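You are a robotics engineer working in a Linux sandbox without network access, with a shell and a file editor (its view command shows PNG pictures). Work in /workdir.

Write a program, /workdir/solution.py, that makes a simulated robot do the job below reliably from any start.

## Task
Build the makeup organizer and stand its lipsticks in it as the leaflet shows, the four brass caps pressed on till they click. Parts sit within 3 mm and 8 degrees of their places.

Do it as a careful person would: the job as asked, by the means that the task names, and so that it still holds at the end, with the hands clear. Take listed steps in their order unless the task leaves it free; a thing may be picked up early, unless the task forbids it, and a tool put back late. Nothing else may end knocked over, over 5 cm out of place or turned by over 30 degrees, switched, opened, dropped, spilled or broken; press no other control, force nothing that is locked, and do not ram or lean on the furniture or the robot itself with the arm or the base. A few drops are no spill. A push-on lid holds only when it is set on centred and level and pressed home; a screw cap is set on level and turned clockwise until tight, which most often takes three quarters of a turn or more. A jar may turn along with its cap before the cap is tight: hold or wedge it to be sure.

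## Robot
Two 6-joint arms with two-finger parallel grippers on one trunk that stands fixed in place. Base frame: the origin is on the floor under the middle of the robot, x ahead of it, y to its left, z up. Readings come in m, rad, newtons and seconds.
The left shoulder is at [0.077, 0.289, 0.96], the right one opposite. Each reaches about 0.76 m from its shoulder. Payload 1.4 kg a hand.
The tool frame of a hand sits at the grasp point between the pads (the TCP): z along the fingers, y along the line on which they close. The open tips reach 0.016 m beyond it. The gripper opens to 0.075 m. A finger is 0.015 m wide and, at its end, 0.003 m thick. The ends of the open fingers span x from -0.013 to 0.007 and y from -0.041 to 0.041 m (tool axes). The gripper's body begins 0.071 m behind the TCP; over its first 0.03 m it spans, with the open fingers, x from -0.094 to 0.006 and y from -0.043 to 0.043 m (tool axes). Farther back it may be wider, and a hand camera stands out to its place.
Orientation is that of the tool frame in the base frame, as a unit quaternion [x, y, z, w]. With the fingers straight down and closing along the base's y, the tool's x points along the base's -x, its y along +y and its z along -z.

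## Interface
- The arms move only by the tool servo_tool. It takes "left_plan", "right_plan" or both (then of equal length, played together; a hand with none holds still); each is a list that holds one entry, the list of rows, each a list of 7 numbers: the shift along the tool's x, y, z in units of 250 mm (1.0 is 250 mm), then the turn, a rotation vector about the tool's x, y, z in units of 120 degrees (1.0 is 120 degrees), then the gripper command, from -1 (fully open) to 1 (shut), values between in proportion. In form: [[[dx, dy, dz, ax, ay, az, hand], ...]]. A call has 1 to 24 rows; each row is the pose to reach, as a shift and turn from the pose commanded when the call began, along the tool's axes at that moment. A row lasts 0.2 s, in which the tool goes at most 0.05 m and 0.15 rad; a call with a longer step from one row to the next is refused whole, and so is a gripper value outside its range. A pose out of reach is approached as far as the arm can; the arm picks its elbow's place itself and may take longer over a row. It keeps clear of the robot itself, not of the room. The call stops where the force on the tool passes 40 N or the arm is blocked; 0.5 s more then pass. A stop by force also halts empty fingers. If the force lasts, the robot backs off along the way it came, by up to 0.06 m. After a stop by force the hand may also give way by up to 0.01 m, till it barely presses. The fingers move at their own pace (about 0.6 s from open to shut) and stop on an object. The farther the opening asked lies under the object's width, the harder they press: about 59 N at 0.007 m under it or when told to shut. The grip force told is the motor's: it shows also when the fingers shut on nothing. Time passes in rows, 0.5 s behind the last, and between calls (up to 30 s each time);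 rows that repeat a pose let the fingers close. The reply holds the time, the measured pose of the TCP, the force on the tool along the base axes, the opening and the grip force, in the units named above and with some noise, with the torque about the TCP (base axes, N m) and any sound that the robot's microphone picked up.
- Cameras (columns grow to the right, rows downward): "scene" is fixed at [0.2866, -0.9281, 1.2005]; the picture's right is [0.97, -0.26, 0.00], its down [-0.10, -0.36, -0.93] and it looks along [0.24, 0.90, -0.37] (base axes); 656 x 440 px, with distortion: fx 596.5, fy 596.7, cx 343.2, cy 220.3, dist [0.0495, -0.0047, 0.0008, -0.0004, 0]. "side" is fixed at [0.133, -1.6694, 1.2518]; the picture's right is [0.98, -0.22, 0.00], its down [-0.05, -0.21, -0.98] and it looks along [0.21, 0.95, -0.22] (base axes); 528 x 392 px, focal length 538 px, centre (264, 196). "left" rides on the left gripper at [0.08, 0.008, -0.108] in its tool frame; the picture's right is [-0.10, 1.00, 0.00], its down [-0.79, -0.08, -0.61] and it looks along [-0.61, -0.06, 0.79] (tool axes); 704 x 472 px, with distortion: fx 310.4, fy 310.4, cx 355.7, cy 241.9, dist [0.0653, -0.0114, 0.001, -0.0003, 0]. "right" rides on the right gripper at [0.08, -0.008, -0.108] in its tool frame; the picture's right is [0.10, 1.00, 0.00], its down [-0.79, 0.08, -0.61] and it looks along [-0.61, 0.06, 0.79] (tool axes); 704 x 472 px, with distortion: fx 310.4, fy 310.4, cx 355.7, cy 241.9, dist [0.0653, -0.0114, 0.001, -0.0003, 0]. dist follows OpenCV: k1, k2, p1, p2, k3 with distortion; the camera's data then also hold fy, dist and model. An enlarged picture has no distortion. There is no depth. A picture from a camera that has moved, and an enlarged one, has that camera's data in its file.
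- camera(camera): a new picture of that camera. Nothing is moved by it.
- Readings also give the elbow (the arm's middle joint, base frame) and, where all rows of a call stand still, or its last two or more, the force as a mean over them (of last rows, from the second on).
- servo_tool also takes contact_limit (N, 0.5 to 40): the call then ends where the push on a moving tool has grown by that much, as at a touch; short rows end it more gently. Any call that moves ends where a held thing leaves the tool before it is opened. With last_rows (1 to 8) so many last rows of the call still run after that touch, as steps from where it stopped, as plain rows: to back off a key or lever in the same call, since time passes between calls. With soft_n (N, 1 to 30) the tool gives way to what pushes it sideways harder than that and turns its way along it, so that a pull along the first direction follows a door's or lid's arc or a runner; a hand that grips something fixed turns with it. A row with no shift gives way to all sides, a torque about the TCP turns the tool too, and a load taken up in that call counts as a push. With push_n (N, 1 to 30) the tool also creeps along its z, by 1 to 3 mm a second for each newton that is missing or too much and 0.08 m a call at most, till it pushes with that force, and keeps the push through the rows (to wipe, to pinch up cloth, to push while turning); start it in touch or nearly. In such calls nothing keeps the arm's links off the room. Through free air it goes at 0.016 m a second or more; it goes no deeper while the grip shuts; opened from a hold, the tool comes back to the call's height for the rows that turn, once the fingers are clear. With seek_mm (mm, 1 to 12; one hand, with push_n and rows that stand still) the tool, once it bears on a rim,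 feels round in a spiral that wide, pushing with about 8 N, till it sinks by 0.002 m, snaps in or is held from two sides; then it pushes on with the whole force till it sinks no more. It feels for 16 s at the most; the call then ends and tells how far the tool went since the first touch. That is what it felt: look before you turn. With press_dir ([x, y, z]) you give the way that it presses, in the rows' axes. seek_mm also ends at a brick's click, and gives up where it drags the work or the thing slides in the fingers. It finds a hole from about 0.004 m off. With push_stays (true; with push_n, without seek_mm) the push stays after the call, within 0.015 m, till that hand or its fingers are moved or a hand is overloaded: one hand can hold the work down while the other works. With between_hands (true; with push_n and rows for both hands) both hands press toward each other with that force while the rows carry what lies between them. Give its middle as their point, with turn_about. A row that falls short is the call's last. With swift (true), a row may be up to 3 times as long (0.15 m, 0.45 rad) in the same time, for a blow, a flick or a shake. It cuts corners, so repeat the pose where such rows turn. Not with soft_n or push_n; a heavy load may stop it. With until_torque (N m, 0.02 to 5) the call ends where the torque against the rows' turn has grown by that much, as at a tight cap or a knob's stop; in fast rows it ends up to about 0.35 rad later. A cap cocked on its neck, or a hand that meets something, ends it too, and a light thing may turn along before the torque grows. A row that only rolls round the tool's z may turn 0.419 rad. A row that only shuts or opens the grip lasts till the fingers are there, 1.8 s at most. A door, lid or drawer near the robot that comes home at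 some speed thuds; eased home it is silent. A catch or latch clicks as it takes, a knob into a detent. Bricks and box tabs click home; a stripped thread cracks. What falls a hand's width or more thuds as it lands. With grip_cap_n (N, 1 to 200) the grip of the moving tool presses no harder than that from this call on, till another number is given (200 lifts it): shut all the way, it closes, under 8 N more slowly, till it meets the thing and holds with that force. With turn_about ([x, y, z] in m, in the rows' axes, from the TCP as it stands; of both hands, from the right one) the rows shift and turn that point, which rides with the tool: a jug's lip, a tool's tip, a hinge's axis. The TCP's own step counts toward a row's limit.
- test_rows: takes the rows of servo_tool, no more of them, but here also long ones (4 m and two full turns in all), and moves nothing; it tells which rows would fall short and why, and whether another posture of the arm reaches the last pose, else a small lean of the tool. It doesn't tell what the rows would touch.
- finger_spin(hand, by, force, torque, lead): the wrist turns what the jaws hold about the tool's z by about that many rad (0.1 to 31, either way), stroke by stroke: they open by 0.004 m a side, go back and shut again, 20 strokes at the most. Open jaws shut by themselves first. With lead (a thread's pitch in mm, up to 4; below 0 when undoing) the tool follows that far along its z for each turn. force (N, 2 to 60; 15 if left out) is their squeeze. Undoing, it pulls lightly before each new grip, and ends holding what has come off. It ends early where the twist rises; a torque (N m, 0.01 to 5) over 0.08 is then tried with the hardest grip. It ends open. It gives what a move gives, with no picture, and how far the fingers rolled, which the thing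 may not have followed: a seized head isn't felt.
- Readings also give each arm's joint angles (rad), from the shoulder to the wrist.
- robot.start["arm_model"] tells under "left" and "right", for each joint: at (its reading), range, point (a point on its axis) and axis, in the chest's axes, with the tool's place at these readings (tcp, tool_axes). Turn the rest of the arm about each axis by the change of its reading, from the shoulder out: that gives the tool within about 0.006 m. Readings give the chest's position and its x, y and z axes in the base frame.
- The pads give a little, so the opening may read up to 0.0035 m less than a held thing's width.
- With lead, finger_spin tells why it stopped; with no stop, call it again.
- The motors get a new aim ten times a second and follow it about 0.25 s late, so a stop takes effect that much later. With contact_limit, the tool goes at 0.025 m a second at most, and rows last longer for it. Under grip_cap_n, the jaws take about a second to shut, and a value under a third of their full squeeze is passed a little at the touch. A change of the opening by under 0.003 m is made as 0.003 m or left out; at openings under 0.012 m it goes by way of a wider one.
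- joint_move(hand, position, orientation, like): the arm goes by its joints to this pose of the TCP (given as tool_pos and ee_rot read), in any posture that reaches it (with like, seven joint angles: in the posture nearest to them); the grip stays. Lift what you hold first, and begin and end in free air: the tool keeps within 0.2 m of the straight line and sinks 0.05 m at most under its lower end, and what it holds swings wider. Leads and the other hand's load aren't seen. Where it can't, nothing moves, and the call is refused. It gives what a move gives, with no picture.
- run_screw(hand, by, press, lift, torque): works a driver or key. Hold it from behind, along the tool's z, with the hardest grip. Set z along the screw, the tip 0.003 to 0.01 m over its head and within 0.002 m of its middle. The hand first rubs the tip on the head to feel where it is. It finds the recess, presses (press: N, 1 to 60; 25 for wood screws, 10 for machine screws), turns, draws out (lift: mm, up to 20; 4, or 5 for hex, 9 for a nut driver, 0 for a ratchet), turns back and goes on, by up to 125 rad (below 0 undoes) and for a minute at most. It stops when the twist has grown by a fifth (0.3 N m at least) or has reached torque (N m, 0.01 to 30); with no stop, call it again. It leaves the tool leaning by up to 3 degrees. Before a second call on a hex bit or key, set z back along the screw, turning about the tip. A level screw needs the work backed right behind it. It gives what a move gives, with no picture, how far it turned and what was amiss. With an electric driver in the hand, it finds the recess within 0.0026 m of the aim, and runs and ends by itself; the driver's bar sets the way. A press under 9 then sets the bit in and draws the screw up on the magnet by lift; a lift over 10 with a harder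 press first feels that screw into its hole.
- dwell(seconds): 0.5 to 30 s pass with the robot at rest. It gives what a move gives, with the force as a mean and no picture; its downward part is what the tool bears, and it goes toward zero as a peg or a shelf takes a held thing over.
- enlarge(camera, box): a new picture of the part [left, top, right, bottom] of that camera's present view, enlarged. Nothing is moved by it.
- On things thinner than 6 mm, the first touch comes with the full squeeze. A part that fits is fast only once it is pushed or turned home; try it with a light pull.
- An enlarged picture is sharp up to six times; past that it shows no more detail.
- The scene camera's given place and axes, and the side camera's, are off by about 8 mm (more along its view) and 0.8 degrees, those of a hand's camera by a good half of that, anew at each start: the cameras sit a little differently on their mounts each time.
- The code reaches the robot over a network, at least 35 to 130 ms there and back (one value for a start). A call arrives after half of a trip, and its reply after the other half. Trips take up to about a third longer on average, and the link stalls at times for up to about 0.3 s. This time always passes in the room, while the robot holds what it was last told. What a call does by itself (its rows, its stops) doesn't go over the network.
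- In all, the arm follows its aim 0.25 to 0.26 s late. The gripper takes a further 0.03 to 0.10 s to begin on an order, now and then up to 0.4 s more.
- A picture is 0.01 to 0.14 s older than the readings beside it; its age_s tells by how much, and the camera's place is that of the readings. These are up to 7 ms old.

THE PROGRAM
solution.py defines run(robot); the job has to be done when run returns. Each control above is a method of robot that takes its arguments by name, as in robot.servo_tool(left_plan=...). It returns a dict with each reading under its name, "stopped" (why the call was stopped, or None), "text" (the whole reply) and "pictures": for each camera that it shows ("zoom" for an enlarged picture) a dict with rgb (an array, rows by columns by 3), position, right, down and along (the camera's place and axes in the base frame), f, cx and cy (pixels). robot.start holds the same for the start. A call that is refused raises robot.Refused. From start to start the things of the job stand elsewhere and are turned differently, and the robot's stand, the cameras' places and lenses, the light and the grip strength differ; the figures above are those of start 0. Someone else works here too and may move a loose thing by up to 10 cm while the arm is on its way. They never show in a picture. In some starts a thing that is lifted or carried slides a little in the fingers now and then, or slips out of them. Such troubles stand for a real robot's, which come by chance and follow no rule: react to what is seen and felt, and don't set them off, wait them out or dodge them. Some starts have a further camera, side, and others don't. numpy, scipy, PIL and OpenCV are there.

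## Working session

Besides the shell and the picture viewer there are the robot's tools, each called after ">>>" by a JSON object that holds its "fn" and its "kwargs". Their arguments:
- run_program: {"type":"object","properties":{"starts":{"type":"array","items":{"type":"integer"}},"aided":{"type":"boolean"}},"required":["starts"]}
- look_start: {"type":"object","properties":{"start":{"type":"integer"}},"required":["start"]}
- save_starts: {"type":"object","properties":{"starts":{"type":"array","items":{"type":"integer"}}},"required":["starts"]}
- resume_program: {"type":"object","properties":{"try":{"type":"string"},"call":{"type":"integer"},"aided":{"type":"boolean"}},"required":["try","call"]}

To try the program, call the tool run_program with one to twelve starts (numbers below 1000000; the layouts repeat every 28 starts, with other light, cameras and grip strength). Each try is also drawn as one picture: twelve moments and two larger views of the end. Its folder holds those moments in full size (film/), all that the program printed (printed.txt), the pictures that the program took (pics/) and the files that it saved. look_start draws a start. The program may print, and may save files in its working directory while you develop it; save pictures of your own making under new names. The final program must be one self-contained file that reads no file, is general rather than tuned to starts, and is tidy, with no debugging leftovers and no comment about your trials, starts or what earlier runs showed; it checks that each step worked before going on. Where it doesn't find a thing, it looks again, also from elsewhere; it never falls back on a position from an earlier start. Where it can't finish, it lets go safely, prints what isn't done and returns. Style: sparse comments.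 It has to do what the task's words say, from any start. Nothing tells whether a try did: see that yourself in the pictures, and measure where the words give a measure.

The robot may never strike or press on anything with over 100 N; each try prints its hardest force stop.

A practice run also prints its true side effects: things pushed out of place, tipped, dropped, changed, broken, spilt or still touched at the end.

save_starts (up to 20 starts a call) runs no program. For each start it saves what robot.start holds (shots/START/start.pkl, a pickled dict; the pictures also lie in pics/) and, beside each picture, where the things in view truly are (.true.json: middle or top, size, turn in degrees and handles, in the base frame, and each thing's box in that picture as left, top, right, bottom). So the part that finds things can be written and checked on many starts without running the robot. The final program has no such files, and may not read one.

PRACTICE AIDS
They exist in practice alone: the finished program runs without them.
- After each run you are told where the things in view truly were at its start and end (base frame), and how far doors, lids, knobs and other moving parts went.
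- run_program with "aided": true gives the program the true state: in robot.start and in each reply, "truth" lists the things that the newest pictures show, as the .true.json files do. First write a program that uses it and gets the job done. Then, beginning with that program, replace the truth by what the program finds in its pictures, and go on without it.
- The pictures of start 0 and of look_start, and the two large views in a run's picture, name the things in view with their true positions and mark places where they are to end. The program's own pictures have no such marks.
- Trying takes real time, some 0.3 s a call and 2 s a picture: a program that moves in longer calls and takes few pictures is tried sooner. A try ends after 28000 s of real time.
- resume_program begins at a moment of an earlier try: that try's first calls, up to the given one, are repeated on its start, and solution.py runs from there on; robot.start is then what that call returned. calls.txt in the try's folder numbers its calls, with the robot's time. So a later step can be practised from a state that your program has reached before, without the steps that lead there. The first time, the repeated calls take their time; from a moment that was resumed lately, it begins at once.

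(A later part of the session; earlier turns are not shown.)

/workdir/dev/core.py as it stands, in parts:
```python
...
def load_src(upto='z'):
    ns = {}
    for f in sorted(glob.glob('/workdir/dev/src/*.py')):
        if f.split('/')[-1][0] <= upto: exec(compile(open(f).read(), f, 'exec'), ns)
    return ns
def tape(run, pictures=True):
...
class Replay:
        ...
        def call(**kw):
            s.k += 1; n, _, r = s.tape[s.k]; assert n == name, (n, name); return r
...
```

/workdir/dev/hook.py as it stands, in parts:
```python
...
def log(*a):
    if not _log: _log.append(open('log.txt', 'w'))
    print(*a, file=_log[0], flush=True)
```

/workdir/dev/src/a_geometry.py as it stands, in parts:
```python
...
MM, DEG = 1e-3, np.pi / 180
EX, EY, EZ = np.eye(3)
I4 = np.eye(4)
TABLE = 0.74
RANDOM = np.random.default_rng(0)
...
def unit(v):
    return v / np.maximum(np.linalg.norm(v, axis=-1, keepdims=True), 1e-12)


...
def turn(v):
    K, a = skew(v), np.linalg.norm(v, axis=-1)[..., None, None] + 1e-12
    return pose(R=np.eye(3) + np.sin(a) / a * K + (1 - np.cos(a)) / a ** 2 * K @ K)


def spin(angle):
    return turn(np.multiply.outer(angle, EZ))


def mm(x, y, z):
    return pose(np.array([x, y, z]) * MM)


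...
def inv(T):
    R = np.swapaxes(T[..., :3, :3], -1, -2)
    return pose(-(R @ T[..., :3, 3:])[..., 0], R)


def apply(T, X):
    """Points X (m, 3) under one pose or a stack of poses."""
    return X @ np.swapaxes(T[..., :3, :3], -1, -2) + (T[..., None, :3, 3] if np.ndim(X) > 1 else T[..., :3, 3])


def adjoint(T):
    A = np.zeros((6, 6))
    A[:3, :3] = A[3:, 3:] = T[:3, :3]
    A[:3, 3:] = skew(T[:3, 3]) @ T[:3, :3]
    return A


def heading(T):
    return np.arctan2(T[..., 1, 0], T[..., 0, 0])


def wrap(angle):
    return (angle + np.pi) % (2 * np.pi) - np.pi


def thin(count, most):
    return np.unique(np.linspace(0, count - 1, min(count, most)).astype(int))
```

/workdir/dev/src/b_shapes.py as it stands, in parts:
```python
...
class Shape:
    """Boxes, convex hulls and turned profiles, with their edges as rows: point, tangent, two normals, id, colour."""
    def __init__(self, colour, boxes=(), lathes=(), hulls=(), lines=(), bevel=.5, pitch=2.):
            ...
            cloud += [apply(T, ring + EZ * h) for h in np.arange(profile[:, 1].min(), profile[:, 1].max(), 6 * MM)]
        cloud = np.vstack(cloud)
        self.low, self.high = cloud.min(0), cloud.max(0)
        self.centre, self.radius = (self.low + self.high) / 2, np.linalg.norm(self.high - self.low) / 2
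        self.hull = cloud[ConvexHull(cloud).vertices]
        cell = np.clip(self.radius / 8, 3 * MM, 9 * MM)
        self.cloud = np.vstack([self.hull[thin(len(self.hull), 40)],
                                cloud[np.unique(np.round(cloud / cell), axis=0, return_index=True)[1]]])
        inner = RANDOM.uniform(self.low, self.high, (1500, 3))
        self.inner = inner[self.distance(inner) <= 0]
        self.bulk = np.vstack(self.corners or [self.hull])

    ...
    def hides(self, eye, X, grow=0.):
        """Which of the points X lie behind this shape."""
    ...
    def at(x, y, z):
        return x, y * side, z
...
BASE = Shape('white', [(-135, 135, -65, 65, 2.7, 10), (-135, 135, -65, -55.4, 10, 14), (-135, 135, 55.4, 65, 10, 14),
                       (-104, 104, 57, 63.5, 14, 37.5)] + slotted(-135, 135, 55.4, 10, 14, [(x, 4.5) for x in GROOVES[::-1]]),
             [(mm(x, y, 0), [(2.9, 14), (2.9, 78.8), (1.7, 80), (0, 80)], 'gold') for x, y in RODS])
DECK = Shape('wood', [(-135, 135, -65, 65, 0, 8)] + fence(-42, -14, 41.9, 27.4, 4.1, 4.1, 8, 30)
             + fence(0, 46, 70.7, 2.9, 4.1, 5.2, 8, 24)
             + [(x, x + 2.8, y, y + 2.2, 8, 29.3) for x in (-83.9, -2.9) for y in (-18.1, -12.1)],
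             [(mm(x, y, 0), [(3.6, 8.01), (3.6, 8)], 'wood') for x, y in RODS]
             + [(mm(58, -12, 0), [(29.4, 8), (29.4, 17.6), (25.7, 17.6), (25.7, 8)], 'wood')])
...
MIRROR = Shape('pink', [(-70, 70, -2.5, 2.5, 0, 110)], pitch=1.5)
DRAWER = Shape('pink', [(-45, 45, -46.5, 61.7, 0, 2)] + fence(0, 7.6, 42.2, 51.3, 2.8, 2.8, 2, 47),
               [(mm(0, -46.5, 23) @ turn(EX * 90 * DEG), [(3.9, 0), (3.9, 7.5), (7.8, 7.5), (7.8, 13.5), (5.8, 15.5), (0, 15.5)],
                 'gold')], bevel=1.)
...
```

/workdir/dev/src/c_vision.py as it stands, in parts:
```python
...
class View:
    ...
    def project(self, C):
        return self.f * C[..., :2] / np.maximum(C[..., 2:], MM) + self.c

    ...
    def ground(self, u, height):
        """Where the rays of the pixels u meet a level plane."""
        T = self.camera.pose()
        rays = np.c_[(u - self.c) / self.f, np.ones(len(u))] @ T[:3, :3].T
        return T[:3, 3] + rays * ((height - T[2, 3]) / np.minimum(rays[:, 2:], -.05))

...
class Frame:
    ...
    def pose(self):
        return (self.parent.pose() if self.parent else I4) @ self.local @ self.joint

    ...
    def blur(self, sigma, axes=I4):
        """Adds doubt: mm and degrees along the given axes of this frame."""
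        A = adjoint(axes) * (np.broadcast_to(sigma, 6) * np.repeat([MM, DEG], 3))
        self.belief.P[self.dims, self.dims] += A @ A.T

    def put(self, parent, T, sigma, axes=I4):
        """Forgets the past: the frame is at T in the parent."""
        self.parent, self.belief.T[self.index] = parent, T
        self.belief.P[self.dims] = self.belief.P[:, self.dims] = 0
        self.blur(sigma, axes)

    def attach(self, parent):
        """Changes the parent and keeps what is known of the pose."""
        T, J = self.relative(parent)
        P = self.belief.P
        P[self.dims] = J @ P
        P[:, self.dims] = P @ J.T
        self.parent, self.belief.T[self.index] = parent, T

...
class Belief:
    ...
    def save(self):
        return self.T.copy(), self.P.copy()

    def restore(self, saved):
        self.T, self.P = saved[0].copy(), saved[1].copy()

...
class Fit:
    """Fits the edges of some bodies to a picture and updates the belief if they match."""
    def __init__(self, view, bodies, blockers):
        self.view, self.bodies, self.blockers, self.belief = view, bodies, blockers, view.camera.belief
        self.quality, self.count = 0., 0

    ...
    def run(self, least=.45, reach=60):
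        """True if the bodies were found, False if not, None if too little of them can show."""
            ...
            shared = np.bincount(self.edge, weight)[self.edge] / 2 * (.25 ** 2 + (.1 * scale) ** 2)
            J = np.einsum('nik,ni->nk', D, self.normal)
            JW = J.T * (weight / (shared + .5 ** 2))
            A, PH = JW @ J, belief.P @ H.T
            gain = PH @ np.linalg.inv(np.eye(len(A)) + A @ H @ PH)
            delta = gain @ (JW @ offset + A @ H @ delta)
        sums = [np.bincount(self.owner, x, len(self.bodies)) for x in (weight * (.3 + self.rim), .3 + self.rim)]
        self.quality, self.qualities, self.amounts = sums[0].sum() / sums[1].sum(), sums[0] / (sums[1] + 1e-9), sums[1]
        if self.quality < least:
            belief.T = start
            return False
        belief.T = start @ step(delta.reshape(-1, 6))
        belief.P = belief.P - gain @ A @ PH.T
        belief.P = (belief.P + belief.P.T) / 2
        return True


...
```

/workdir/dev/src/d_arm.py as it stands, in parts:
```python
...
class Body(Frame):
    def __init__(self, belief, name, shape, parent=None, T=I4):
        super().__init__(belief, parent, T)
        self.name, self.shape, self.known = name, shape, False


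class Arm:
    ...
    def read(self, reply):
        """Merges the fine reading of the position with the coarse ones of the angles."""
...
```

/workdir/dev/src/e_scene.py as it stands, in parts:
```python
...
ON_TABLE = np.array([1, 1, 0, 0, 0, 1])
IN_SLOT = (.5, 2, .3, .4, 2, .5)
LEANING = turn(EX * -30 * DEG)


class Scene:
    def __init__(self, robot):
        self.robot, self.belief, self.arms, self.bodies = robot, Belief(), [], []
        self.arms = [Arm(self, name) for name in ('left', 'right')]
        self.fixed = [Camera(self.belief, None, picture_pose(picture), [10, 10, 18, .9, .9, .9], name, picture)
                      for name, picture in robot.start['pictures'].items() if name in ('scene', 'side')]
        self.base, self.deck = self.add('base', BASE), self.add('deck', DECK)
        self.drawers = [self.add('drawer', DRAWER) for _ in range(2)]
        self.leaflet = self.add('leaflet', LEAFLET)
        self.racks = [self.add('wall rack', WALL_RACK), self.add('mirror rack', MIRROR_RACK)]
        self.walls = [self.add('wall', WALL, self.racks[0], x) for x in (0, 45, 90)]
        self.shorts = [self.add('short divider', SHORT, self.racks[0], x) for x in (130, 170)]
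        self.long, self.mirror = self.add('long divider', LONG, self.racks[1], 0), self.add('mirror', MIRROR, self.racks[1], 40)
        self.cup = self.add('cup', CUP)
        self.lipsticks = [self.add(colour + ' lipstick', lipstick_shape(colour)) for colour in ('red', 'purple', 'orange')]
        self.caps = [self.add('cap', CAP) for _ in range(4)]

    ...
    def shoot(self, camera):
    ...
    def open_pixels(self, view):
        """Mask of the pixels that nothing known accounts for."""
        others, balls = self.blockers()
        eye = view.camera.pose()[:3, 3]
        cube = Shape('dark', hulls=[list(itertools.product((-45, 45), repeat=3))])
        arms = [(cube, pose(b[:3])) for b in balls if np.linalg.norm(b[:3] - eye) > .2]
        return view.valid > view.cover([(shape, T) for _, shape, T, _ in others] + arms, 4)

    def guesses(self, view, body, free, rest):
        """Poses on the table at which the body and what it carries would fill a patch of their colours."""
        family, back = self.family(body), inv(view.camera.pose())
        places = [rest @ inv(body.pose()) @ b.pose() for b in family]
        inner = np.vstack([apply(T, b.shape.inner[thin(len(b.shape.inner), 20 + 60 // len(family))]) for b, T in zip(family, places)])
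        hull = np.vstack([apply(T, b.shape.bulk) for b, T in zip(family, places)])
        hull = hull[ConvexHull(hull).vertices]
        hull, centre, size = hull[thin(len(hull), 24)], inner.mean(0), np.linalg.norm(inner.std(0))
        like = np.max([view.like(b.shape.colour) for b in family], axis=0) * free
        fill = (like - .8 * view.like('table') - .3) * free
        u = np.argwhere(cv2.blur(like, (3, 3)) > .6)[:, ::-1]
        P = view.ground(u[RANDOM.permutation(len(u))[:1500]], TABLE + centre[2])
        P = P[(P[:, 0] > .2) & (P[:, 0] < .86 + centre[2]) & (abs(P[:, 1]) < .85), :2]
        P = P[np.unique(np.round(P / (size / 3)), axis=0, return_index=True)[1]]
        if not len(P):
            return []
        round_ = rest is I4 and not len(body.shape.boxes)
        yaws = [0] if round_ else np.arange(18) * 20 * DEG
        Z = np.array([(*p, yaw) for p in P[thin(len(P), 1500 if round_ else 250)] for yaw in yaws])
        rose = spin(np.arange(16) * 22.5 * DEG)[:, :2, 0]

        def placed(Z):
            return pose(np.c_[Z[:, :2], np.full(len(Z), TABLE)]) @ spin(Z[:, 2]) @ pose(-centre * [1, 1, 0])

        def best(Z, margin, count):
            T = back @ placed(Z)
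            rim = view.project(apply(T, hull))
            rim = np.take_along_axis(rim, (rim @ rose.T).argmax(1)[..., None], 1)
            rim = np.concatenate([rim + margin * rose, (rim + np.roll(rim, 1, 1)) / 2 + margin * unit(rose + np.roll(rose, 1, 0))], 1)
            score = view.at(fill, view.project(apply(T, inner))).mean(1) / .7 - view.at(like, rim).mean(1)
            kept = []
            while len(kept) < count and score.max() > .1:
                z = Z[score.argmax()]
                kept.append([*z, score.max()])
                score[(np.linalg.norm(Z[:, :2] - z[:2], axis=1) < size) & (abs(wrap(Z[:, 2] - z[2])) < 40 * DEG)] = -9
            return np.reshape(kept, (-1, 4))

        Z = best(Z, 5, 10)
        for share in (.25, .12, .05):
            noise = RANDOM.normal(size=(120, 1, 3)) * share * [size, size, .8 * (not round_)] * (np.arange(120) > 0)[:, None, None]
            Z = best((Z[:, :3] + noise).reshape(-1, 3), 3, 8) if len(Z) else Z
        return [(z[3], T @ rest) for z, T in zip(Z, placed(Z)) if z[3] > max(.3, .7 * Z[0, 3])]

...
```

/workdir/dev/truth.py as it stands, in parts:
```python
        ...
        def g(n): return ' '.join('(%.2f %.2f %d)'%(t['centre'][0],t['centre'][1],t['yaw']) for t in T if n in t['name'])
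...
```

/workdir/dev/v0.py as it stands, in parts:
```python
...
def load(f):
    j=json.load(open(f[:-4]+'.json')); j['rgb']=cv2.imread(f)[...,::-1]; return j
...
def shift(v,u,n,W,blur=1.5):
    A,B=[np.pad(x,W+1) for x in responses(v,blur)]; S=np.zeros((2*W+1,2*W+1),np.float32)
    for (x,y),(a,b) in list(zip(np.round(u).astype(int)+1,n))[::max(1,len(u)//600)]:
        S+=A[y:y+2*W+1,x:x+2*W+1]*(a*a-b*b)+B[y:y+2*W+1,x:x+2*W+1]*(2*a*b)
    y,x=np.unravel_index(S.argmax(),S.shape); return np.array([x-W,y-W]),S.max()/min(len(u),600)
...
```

```bash
cd /workdir; python - <<'E'
p='/workdir/dev/src/b_shapes.py'; s=open(p).read()
s=s.replace("inner = RANDOM.uniform(self.low, self.high, (1500, 3))","inner = RANDOM.uniform(self.low, self.high, (1200, 3))")
s=s.replace("DRAWER = Shape(","MIRROR.inner = MIRROR.inner[((abs(MIRROR.inner[:, 0]) > 64 * MM) | (MIRROR.inner[:, 2] > 104 * MM)) & (MIRROR.inner[:, 2] > 15 * MM)]\nDRAWER = Shape(")
open(p,'w').write(s)
p='/workdir/dev/src/c_vision.py'; s=open(p).read()
s=s.replace('''    def attach(self, parent):''','''    def shift(self, T):
        """Moves the frame by T in its own axes."""
        A, P = adjoint(inv(T)), self.belief.P
        P[self.dims] = A @ P[self.dims]
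        P[:, self.dims] = P[:, self.dims] @ A.T
        self.belief.T[self.index] = self.local @ T

    def attach(self, parent):''')
s=s.replace("        if self.quality < least:","        self.evidence = (weight - .35).sum()\n        if self.quality < least:")
s=s.replace("self.quality, self.count = 0., 0","self.quality, self.evidence, self.count = 0., 0., 0")
open(p,'w').write(s)
p='/workdir/dev/src/e_scene.py'; s=open(p).read()
s=s[:s.index("    def guesses(")]+'''    def guesses(self, view, body, free, rest):
        """Poses on the table at which the body and what it carries would fill a patch of their colours."""
        family, back = self.family(body), inv(view.camera.pose())
        places = [rest @ inv(body.pose()) @ b.pose() for b in family]
        inner = [apply(T, b.shape.inner[:12 + 48 // len(family)]) for b, T in zip(family, places)]
        hull = np.vstack([apply(T, b.shape.bulk) for b, T in zip(family, places)])
        hull = hull[ConvexHull(hull).vertices]
        hull, centre, size = hull[thin(len(hull), 24)], np.vstack(inner).mean(0), np.linalg.norm(np.vstack(inner).std(0))
        likes = [view.like(b.shape.colour) * free for b in family]
        fills, either = [(like - .8 * view.like('table') - .3) * free for like in likes], np.max(likes, axis=0)
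        turns = rest is not I4 or len(body.shape.boxes) > 0
        count, Z = 6000 // len(family) if turns else 600, np.zeros((0, 3))
        for like, points in zip(likes, inner):
            u = np.argwhere(cv2.blur(like, (3, 3)) > .6)[:, ::-1]
            if len(u):
                yaw = RANDOM.uniform(*body.yaws, count) * DEG * turns
                point = points[RANDOM.integers(len(points), size=count)]
                P = view.ground(u[RANDOM.integers(len(u), size=count)], TABLE + point[:, 2:])
                Z = np.r_[Z, np.c_[(P - np.einsum('nij,nj->ni', spin(yaw)[:, :3, :3], point - centre))[:, :2], yaw]]
        Z = Z[(Z[:, 0] > .2) & (Z[:, 0] < .86 + centre[2]) & (abs(Z[:, 1]) < .85)]
        rose = spin(np.arange(16) * 22.5 * DEG)[:, :2, 0]

        def placed(Z):
            return pose(np.c_[Z[:, :2], np.full(len(Z), TABLE)]) @ spin(Z[:, 2]) @ pose(-centre * [1, 1, 0])

        def best(Z, margin, most):
            T, kept = back @ placed(Z), []
            rim = view.project(apply(T, hull))
            rim = np.take_along_axis(rim, (rim @ rose.T).argmax(1)[..., None], 1)
            rim = np.concatenate([rim + margin * rose, (rim + np.roll(rim, 1, 1)) / 2 + margin * unit(rose + np.roll(rose, 1, 0))], 1)
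            score = np.mean([view.at(fill, view.project(apply(T, points))).mean(1) for fill, points in zip(fills, inner)], axis=0)
            score = score / .7 - view.at(either, rim).mean(1) * (1 if len(family) == 1 else .5)
            while len(kept) < most and score.max(initial=0) > .05:
                z = Z[score.argmax()]
                kept.append([*z, score.max()])
                score[(np.linalg.norm(Z[:, :2] - z[:2], axis=1) < size) & (abs(wrap(Z[:, 2] - z[2])) < 40 * DEG)] = -9
            return np.reshape(kept, (-1, 4))

        Z = best(Z, 5, 10)
        for share in (.2, .1, .04):
            noise = RANDOM.normal(size=(120, 1, 3)) * share * [size, size, turns] * (np.arange(120) > 0)[:, None, None]
            Z = best((Z[:, :3] + noise).reshape(-1, 3), 3, 8)
        return [(z[3], T @ rest) for z, T in zip(Z, placed(Z)) if z[3] > max(.3, .7 * Z[0, 3])]

    def find(self, view, body, rests=(I4,)):
        """Looks for a body anywhere on the table."""
        family = self.family(body)
        before, saved, results = (body.parent, body.known), self.belief.save(), []
        for b in family:
            b.known = False
        free = self.open_pixels(view)
        guesses = [(*guess, rest) for rest in rests for guess in self.guesses(view, body, free, rest)]
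        for b in family:
            b.known = True
        for score, T, rest in sorted(guesses, key=lambda g: -g[0])[:4]:
            self.belief.restore(saved)
            body.put(None, T, [100, 100, .2, .1, .1, 60 * bool(len(body.shape.boxes))], inv(rest))
            fit = Fit(view, family, self.blockers)
            found = fit.run(.5, 6) and fit.count > body.shape.radius * 1500
            log('   guess', body.name, round(score, 2), T[:2, 3], round(heading(T) / DEG), found, round(fit.quality, 2), fit.count, round(fit.evidence))
            if found:
                results.append((fit.evidence * score, self.belief.save()))
        self.belief.restore(max(results, key=lambda r: r[0])[1] if results else saved)
        if results:
            body.sense = 0
            self.check_sense(view, body)
        else:
            body.parent = before[0]
            for b in family:
                b.known = before[1]
        return bool(results)

    def check_sense(self, view, body):
        """Weighs a body's pose against the one turned half round, which looks much the same."""
        if body.shape not in HALF_TURNS or body.sense > 60:
            return
        saved, evidence = self.belief.save(), []
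        for T in (I4, HALF_TURNS[body.shape]):
            body.shift(T)
            body.blur(ON_TABLE)
            fit = Fit(view, [body], self.blockers)
            fit.run()
            knob = view.project(apply(inv(view.camera.pose()) @ body.pose(), KNOB))
            shows = body.shape is DRAWER and ~body.shape.hides(apply(inv(body.pose()), view.camera.pose()[:3, 3]), KNOB - EY * 4 * MM)
            evidence.append(fit.evidence + 10 * (view.at((view.like('gold') - .4 * view.like('pink') - .4 * view.like('table')) * view.valid, knob) * shows).sum())
            self.belief.restore(saved)
        body.sense += evidence[0] - evidence[1]
        log('   sense', body.name, np.round(evidence), round(body.sense))
        if body.sense < 0:
            body.shift(HALF_TURNS[body.shape])
            body.blur(ON_TABLE)
            body.sense *= -1

    def look(self, camera):
        """Takes a picture and fits what is known to it. Gives the view and the bodies that were confirmed."""
        view = self.shoot(camera)
        C = np.array([apply(inv(camera.pose()) @ b.pose(), b.shape.centre) for b in self.bodies])
        shown = [b for b, c, u in zip(self.bodies, C, view.project(C)) if b.known and c[2] > 0
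                 and (abs(u - [view.w / 2, view.h / 2]) < np.array([view.w, view.h]) / 2 + b.shape.radius / c[2] * view.f).all()]
        saved, seen = self.belief.save(), []
        if shown:
            fit = Fit(view, shown, self.blockers)
            if fit.run(0):
                seen = [b for b, q, n in zip(shown, fit.qualities, fit.amounts) if q > .4 and n > 6]
                log('  look', camera.name, ' '.join('%s %.2f/%d' % (b.name[:8], q, n) for b, q, n in zip(shown, fit.qualities, fit.amounts) if n))
                if any(q <= .4 and n > 6 for q, n in zip(fit.qualities, fit.amounts)):
                    self.belief.restore(saved)
                    if seen and not Fit(view, seen, self.blockers).run():
                        seen = []
        for body in seen:
            self.check_sense(view, body)
        return view, seen
'''
s=s.replace("LEANING = turn(EX * -30 * DEG)\n","""LEANING = turn(EX * -30 * DEG)
HALF_TURNS = {BASE: spin(np.pi), DECK: spin(np.pi), DRAWER: mm(0, 15.2, 0) @ spin(np.pi)}
KNOB = np.array([[0, -58, 23], [4, -58, 23], [-4, -58, 23], [0, -58, 27]]) * MM
""")
s=s.replace("        self.racks = [","        self.leaflet.yaws = -125, -55\n        self.racks = [")
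open(p,'w').write(s)
p='/workdir/dev/src/d_arm.py'; s=open(p).read()
s=s.replace("self.name, self.shape, self.known = name, shape, False","self.name, self.shape, self.known, self.sense, self.yaws = name, shape, False, 0, (-180, 180)")
open(p,'w').write(s)
E
cat > /tmp/both.sh <<'E'
cd /workdir; python /tmp/t1.py 1 4 6 7 -v > /tmp/o1 & python /tmp/t1.py 11 12 20 21 -v > /tmp/o2; wait; cat /tmp/o1 /tmp/o2 | grep -A1 '^start' | grep -v '^--'
E
bash /tmp/both.sh
```

```text
start 1 time 16.0
base [-13  -5   1] 2; deck [-18  -3   0] 2; drawer [-16  -7   1] 0; drawer [-18  -5   0] 1; leaflet MISSING; wall rack [ 0.48 -0.13] -87; mirror rack [ 0.59 -0.13] 1; wall [ -7 -10   0] 0; wall [-6 -7  0] 1; wall [-6 -7  0] 1; short  [-5 -7  1] 1; short  [-5 -7  1] 1; long d [-8 -5  1] -89; mirror [-8 -4  0] 1; cup [-3 -9  1] ; red li [-14  -9   0] ; purple [-6 -2  0] ; orange [-10  -7  -1] ; cap [-194  -76    0] ; cap [-162 -176    0] ; cap [-179   89    0] ; cap [-9 -6  0] 
start 4 time 17.6
base [ 26 -14   1] 0; deck [ 27 -14   0] 0; drawer [ 26 -14   1] 0; drawer [ 27 -11   1] -1; leaflet MISSING; wall rack [ 0.51 -0.29] -97; mirror rack [ 0.68 -0.31] 4; wall [ 26 -15   0] 0; wall [ 26 -15   0] 0; wall [ 26 -15   0] 0; short  [ 25 -15   0] 1; short  [ 25 -15  -1] 1; long d [ 26 -15   0] -91; mirror [ 26 -15   1] 0; cup [ 26 -16   1] ; red li [ 26 -15  -1] ; purple [ 26 -15   0] ; orange [ 27 -14  -1] ; cap [-103   43    0] ; cap [-170   78    0] ; cap [-175  -98    0] ; cap [ 25 -14   0] 
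start 6 time 21.6
base [-6 13  1] 1; deck [-13  15   0] 1; drawer [-12  12   1] 1; drawer [-7 12  1] 1; leaflet MISSING; wall rack [ 0.48 -0.25] -70; mirror rack [ 0.73 -0.39] -16; wall [-3 11  0] 1; wall [-1  8 -1] 1; wall [1 8 0] 1; short  [-1 11  0] 1; short  [ 0 10  1] 0; long d [ 0 15  1] -89; mirror [ 0 15  1] 1; cup [ 3 14  0] ; red li [-4 11  0] ; purple [-6 10  0] ; orange [-4 16  0] ; cap [-40 401   0] ; cap [391 452   0] ; cap [391 452   0] ; cap [391 452   0] 
start 7 time 17.1
base [5 1 1] 0; deck [4 1 0] 1; drawer [5 2 1] 0; drawer [5 2 1] 0; leaflet MISSING; wall rack [ 0.48 -0.05] -86; mirror rack [ 0.6  -0.11] -3; wall [6 1 0] 0; wall [6 1 0] 0; wall [6 0 0] 0; short  [13  0  0] 0; short  [8 1 0] 0; long d [6 1 1] -90; mirror [6 1 1] 0; cup [6 0 0] ; red li [6 0 0] ; purple [5 1 0] ; orange [5 1 0] ; cap [-260 -146    0] ; cap [-341 -115    0] ; cap [-227 -293    0] ; cap [6 2 0] 
start 11 time 21.5
base [11 20  2] 0; deck [13 20  0] 0; drawer [13 23  0] 0; drawer [11 21  1] 0; leaflet MISSING; wall rack [0.42 0.05] -124; mirror rack [ 0.52 -0.01] -1; wall [ 9 16  0] 0; wall [10 20  0] 0; wall [10 21  0] 0; short  [ 9 21  0] 0; short  [-14 -13   0] 0; long d [10 20  0] -90; mirror [10 20  0] 0; cup [ 9 20  1] ; red li [10 21  0] ; purple [11 21  0] ; orange [11 21  0] ; cap [-323 -217    0] ; cap [11 20  0] ; cap [110 101   0] ; cap [ 54 280   0] 
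start 12 time 15.3
base [-18 -11   1] -1; deck [-15 -12   0] -1; drawer [-14  -9   1] -2; drawer [-11  -7   0] -1; leaflet MISSING; wall rack [ 0.48 -0.07] -93; mirror rack [ 0.58 -0.16] -11; wall [-20  -9   0] 0; wall [-21  -9   0] 0; wall [-21  -9  -1] 0; short  [-22 -10   1] -1; short  [-22  -9   1] -1; long d [-21 -10   0] -90; mirror [-21 -12   0] -1; cup [-21 -13   1] ; red li [-18  -8   0] ; purple [-18 -12   0] ; orange [-20  -9   0] ; cap [-96 -85   0] ; cap [ -51 -443    0] ; cap [-18  -9   0] ; cap [ -14 -465    0] 
start 20 time 19.2
base [ 12 -13   1] -2; deck [ 27 -13   0] -2; drawer [27 -2  0] -3; drawer [21 -4  1] -3; leaflet MISSING; wall rack [ 0.54 -0.31] -97; mirror rack [ 0.75 -0.29] -4; wall [ 1 -9  0] -2; wall [ -1 -10   0] -3; wall [-2 -9  0] -3; short  [-4 -8  0] -2; short  [-5 -9 -1] -3; long d [  3 -18   0] -92; mirror [  3 -20   0] -2; cup [ 2 -5  1] ; red li [18 -8  0] ; purple [12 -7  0] ; orange [ 9 -6  0] ; cap [-101   80    0] ; cap [-89 -16   0] ; cap [-53  -8   0] ; cap [ 5 -9  0] 
start 21 time 21.1
base [-5  2  1] 0; deck [-7  3  0] 0; drawer [-6  1  1] 1; drawer [-7  3  1] -1; leaflet MISSING; wall rack [ 0.47 -0.29] -96; mirror rack [ 0.68 -0.31] 12; wall [-3 -2  0] 1; wall [-2  2  0] 1; wall [-2  1  0] 1; short  [-2  2  1] 1; short  [0 2 0] 1; long d [-3  3  0] -90; mirror [-3  4  1] 1; cup [-1  4  0] ; red li [-4  1  0] ; purple [0 0 0] ; orange [-4  0  0] ; cap [246 238   0] ; cap [134 491   0] ; cap [305 218   0] ; cap [530 356   0] 
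```

```bash
cd /workdir; grep -E 'leaflet|^start' /tmp/o1 | cut -c1-100 | head -40; sed -n '/^start 4/,/^start 6/p' /tmp/o1 | grep -E 'cap.*True|FOUND cap|look' | cut -c1-250
```

```text
   guess leaflet 0.55 [0.87 0.33] -160 False 0.34 134 -7
   guess leaflet 0.9 [0.79 0.13] -58 False 0.26 169 -17
   guess leaflet 0.78 [0.91 0.11] -75 False 0.72 97 33
   guess leaflet 0.71 [0.81 0.17] -129 False 0.32 114 -3
   guess leaflet 0.69 [0.68 0.12] -18 False 0.18 191 -32
   guess leaflet 0.49 [0.77 0.08] -25 False 0.11 162 -35
   guess leaflet 0.44 [ 0.82 -0.01] -68 False 0.57 94 21
   guess leaflet 0.61 [0.74 0.29] -124 False 0.21 134 -18
   guess leaflet 0.6 [0.85 0.41] -139 False 0.51 94 10
   guess leaflet 0.51 [0.57 0.18] -148 False 0.19 182 -31
   guess leaflet 0.43 [0.71 0.09] -87 False 1.0 66 43
   guess leaflet 0.5 [0.87 0.13] -122 False 0.47 74 8
   guess leaflet 0.41 [0.83 0.03] -148 False 0.31 69 -3
   guess leaflet 0.38 [ 0.69 -0.01] -148 False 0.2 79 -13
   guess leaflet 0.68 [0.1  0.41] -74 False 0.2 148 -22
   guess leaflet 0.64 [0.72 0.05] -89 False 0.7 146 48
   guess leaflet 0.51 [0.22 0.02] -78 False 0.21 248 -21
   guess leaflet 0.48 [0.74 0.21] -99 False 0.52 120 19
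start 1 time 16.0
base [-13  -5   1] 2; deck [-18  -3   0] 2; drawer [-16  -7   1] 0; drawer [-18  -5   0] 1; leaflet 
   guess leaflet 0.63 [ 0.92 -0.36] -29 False 0.33 102 -3
   guess leaflet 0.61 [ 0.79 -0.23] -58 False 0.26 103 -5
   guess leaflet 0.9 [ 0.95 -0.05] -27 False 0.04 145 -46
   guess leaflet 0.81 [0.82 0.02] -28 False 0.27 156 -12
   guess leaflet 0.6 [ 0.83 -0.07] -24 False 0.17 58 -10
   guess leaflet 0.55 [ 0.88 -0.19] -30 False 0.3 55 -3
   guess leaflet 0.53 [ 0.8  -0.05] -73 False 0.72 95 30
   guess leaflet 0.52 [ 0.68 -0.05] -26 False 0.17 52 -10
   guess leaflet 0.6 [ 0.97 -0.2 ] -143 False 0.13 127 -32
   guess leaflet 0.43 [ 0.92 -0.18] -57 False 0.45 71 7
   guess leaflet 0.83 [ 0.94 -0.05] -119 False 0.25 153 -16
   guess leaflet 0.67 [ 0.76 -0.14] -126 False 0.24 164 -18
   guess leaflet 0.59 [ 0.75 -0.01] -128 False 0.21 104 -13
   guess leaflet 0.47 [ 0.64 -0.09] -147 False 0.18 162 -26
   guess leaflet 0.47 [0.89 0.02] -109 False 0.22 55 -7
   guess leaflet 0.43 [ 0.77 -0.08] -86 False 0.83 49 24
   guess leaflet 0.95 [ 0.79 -0.12] -86 False 0.8 214 102
   guess leaflet 0.78 [0.86 0.1 ] -129 False 0.36 160 3
   guess leaflet 0.76 [ 0.91 -0.1 ] -147 False 0.23 193 -16
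   guess leaflet 0.73 [ 0.78 -0.19] -147 False 0.24 202 -23
   guess cap 0.7 [ 0.44 -0.13] 0 True 0.72 22 9
FOUND cap
  look left drawer 0.06/1 wall rac 0.74/21 wall 0.95/11 wall 0.70/6 cup 0.75/60 red lips 0.80/91 cap 0.86/35
  look left deck 0.88/558
  look left base 0.80/209 deck 0.78/286 drawer 0.75/254
   guess cap 0.44 [ 0.87 -0.07] 0 True 0.58 19 4
FOUND cap
   guess cap 0.5 [ 0.82 -0.1 ] 0 True 0.57 19 4
FOUND cap
   guess cap 0.39 [ 0.82 -0.1 ] 0 True 0.51 21 4
FOUND cap
  look right base 0.79/293 deck 0.70/116 drawer 0.66/228 drawer 0.58/158 wall rac 0.63/156 wall 0.86/48 wall 0.85/63 wall 0.83/74 short di 0.85/40 short di 0.84/51 mirror 0.91/37 cup 0.67/48 red lips 0.73/55 purple l 0.66/62 orange l 0.03/24 cap 0.78
  look right base 0.96/546 deck 0.78/455 drawer 0.52/88 drawer 0.58/204 mirror r 0.72/101 wall 0.81/45 wall 0.26/45 wall 0.27/39 long div 0.86/108 mirror 0.82/102 red lips 0.72/68 orange l 0.79/60
  look right base 0.91/308 wall rac 0.69/180 mirror r 0.59/93 wall 0.78/36 wall 0.55/48 wall 0.61/74 short di 0.95/84 short di 0.76/87 long div 0.85/71 mirror 0.83/53 cup 0.78/28 orange l 0.78/79 cap 0.37/12 cap 0.42/7 cap 0.27/16
  look right base 0.88/382 drawer 0.79/72 wall rac 0.62/126 wall 0.82/73 wall 0.56/74 wall 0.30/71 short di 0.83/24 red lips 0.81/78 purple l 0.82/85 orange l 0.73/62 cap 0.79/29 cap 0.23/6 cap 0.21/7 cap 0.31/3
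  look scene base 0.75/234 deck 0.70/264 drawer 0.62/136 drawer 0.73/92 wall rac 0.70/24 mirror r 0.73/72 long div 0.70/54 mirror 0.66/77 cup 0.64/67 orange l 0.78/42 cap 0.21/3 cap 0.20/6 cap 0.22/3
```

View /tmp/m6.png

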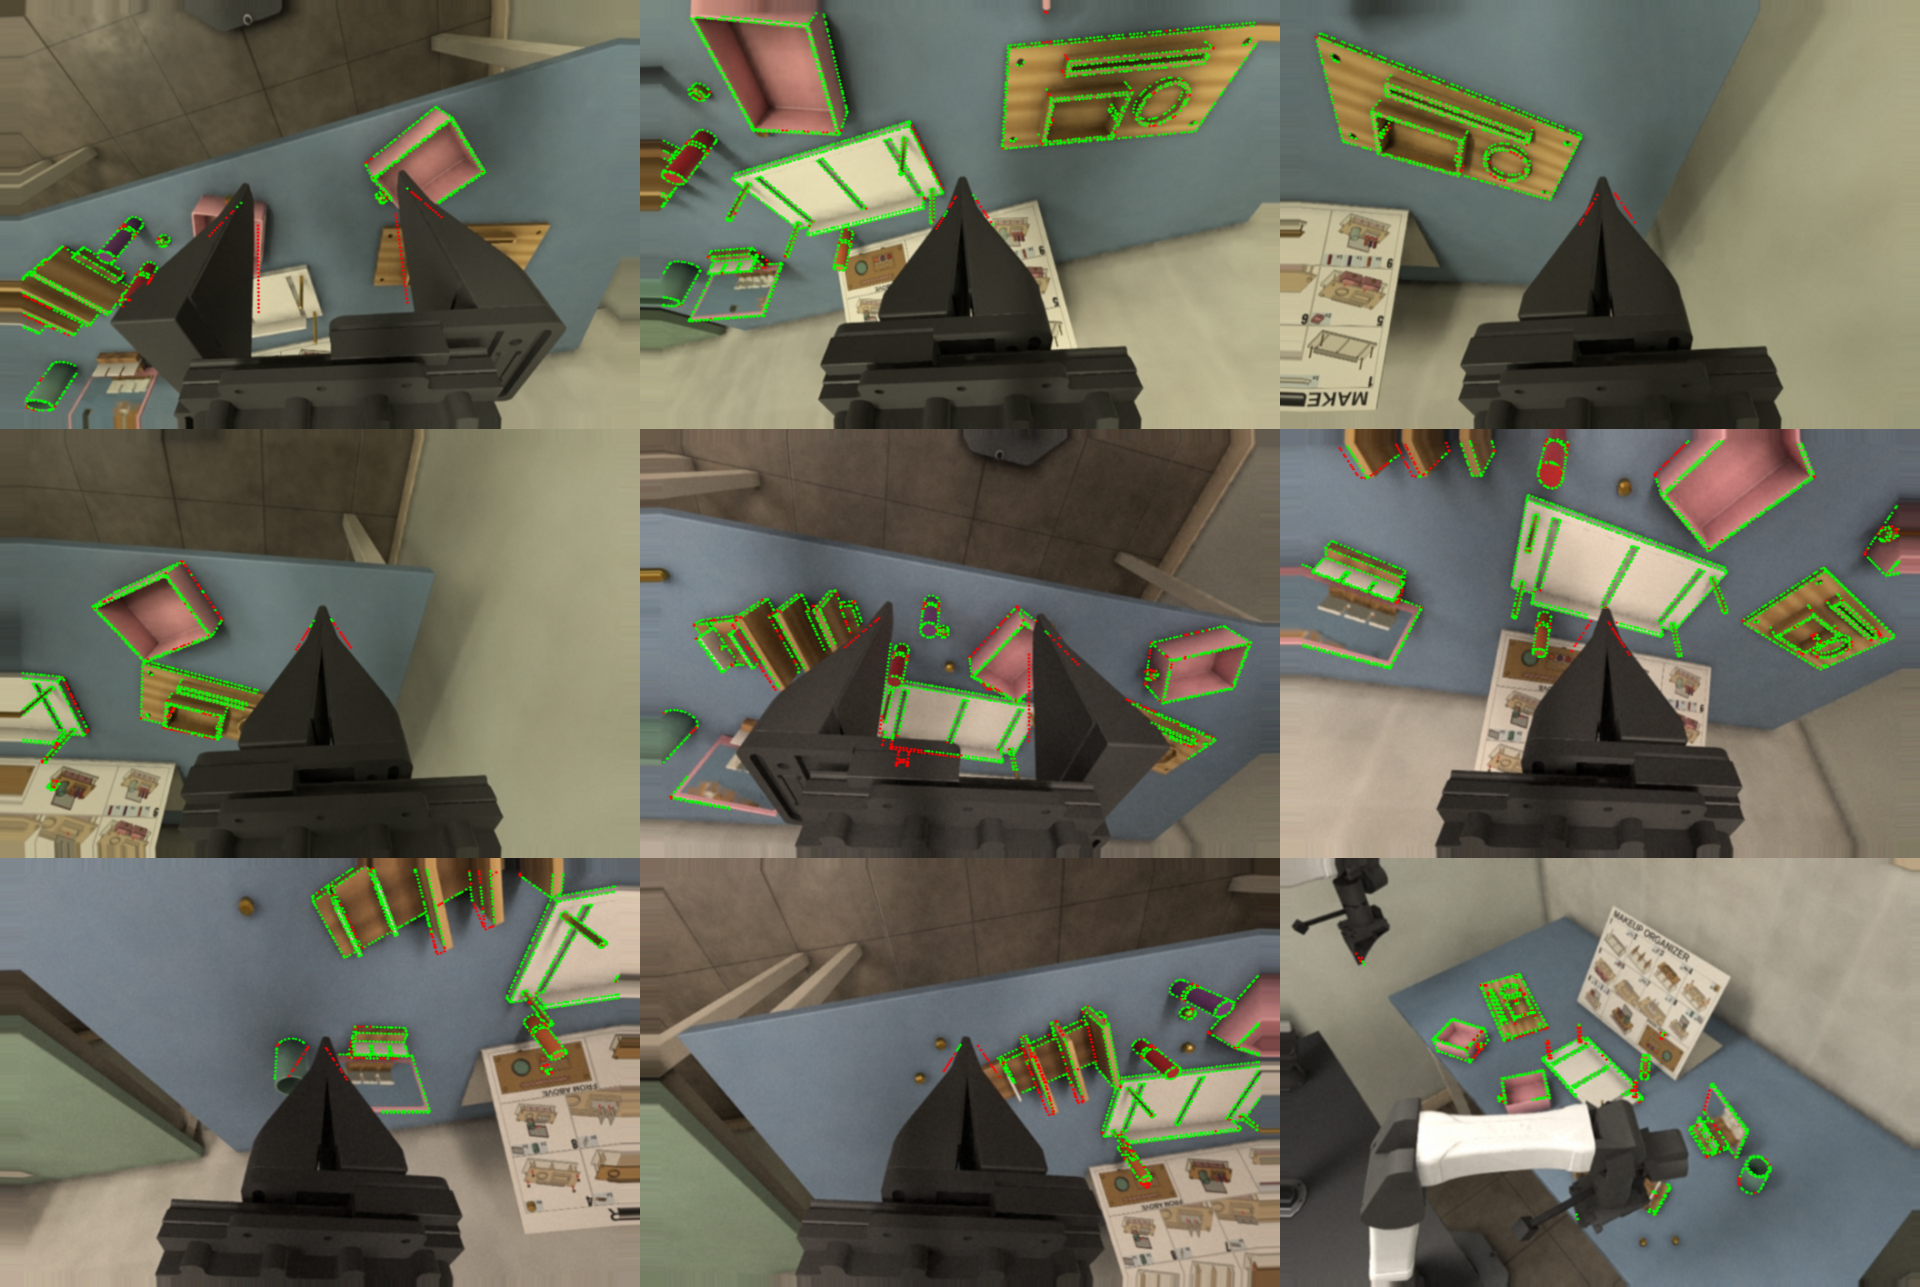

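```bash
cd /workdir; python - <<'E'
import cv2,numpy as np
a=cv2.imread('runs/009_start1/pics/004_left.png')[180:472,130:630]; b=cv2.imread('runs/009_start1/pics/019_right.png')[180:472,130:630]
im=np.vstack([a,b]); im=(255*(im/255.)**.6).astype(np.uint8)
cv2.imwrite('/tmp/m.png',cv2.resize(im,None,fx=2.6,fy=2.6,interpolation=cv2.INTER_CUBIC))
E
```

```text
(no output)
```

View /tmp/m.png

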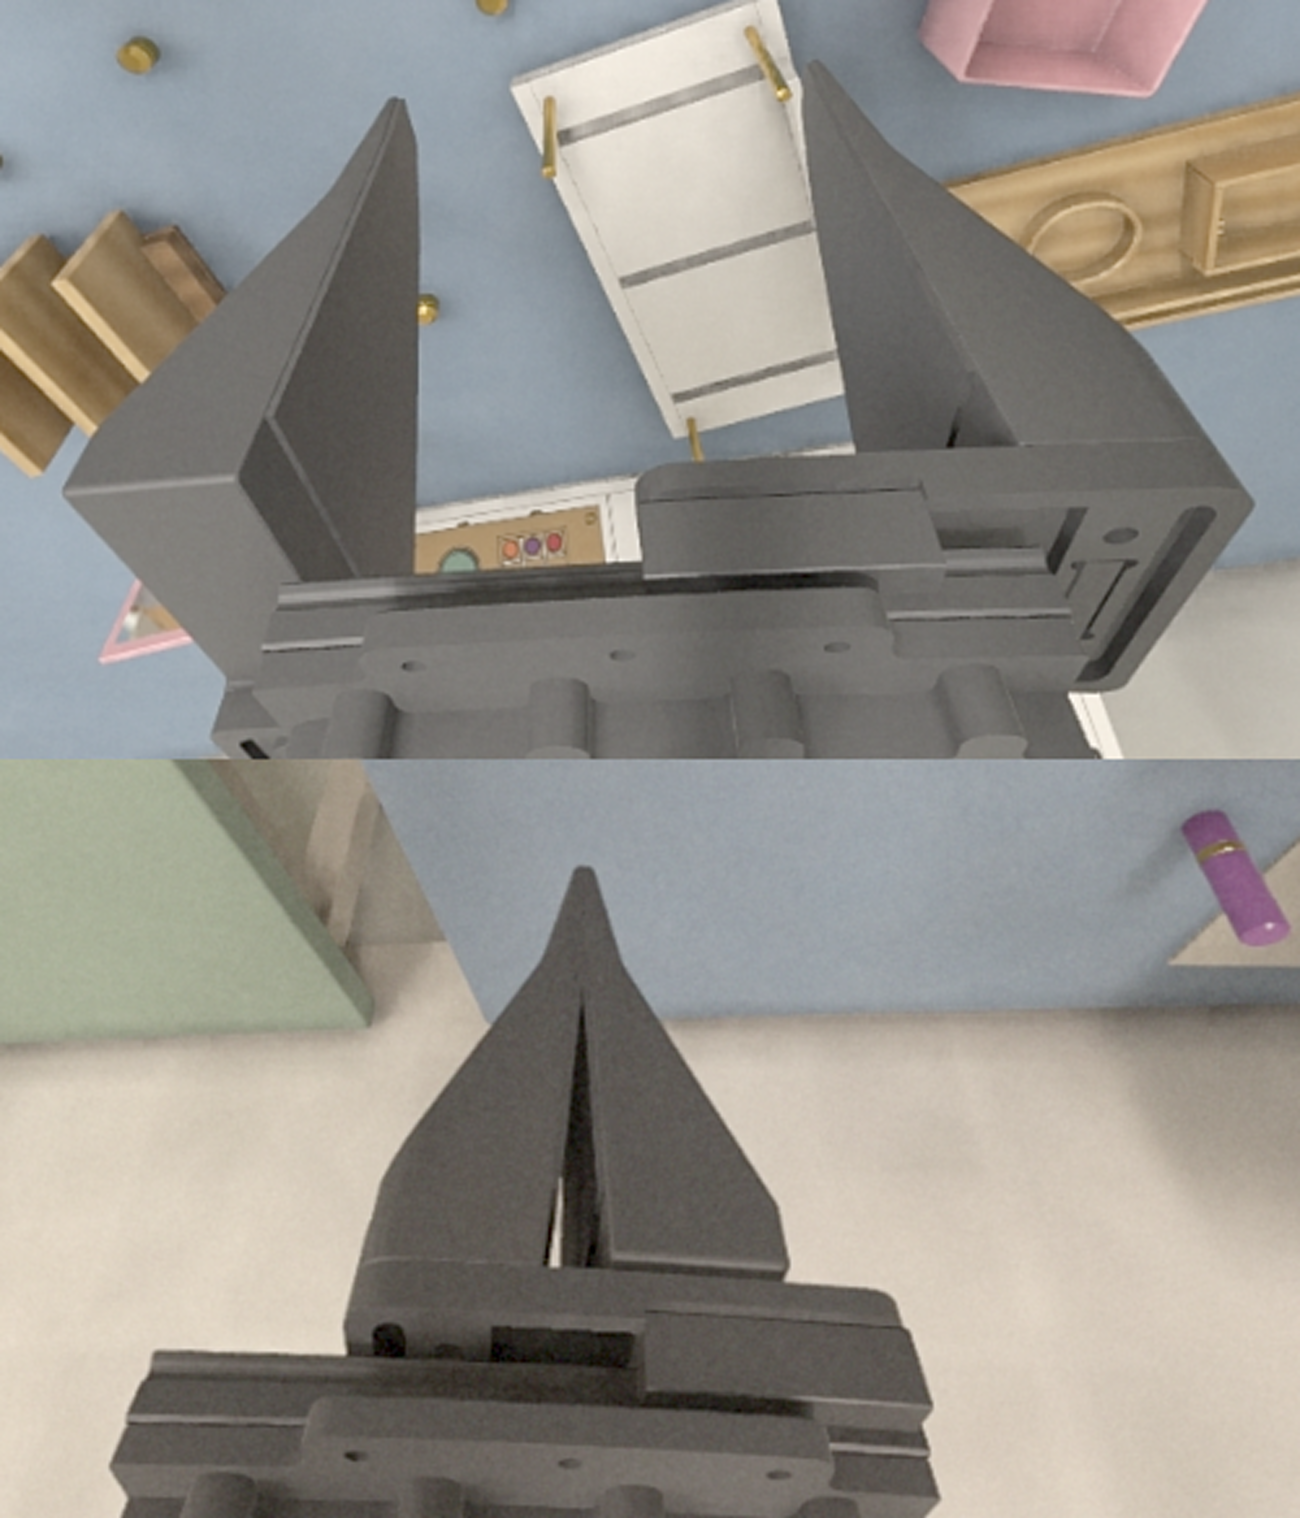

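```bash
cd /workdir; cat > /tmp/fing.py <<'E'
import sys,time; sys.path.insert(0,'/workdir/dev')
from core import *
ns=load_src(); globals().update(ns); ns['log']=lambda *a:None
from scipy.optimize import least_squares
cams=[]   # (mount, [(view,gap)])
for s in (1,4,6,7,11,12,20,21):
    R=Replay(f'009_start{s}'); S=Scene(R); V={'left':[],'right':[]}
    while R.k+1<len(R.tape):
        n,kw,r=R.tape[R.k+1]
        if n!='camera': S.call(n); continue
        if kw['camera']=='scene': break
        a=[a for a in S.arms if a.name==kw['camera']][0]
        V[a.name].append((S.shoot(a.camera),a.gap))
    for a in S.arms: cams.append((a.mount,[V[a.name][k] for k in (0,2,3)]))
print([g for c in cams[:2] for v,g in c[1]])
for s in range(22,40):
    class R: start=pickle.load(open(f'/workdir/shots/{s}/start.pkl','rb'))
    S=Scene(R)
    for a in S.arms: cams.append((a.mount,[(a.camera.plain,a.gap)]))
def back(M,v,u,x):
    d=M[:3,:3]@np.r_[(np.array(u)-v.c)/v.f,1]; return (M[:3,3]+d*(x*MM-M[0,3])/d[0])*1e3
M,(_,(v,g),_)=cams[1]
for u in ((354.2,221.9),(370.4,260.4),(338.1,258.1),(429.2,352.7),(283.8,330.4)): print(back(M,v,u,4))
pickle.dump([(M,[(v.image.astype(np.uint8),v.f,v.c,g) for v,g in L]) for M,L in cams],open('/tmp/fing.pkl','wb'))
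E
python /tmp/fing.py
```

```text
[0.075, 0.0, 0.0, 0.075, 0.0, 0.0]
[ 4.   -0.8   3.87]
[  4.     5.31 -20.78]
[  4.    -6.74 -20.81]
[  4.    20.4  -58.26]
[  4.   -20.76 -53.7 ]
```

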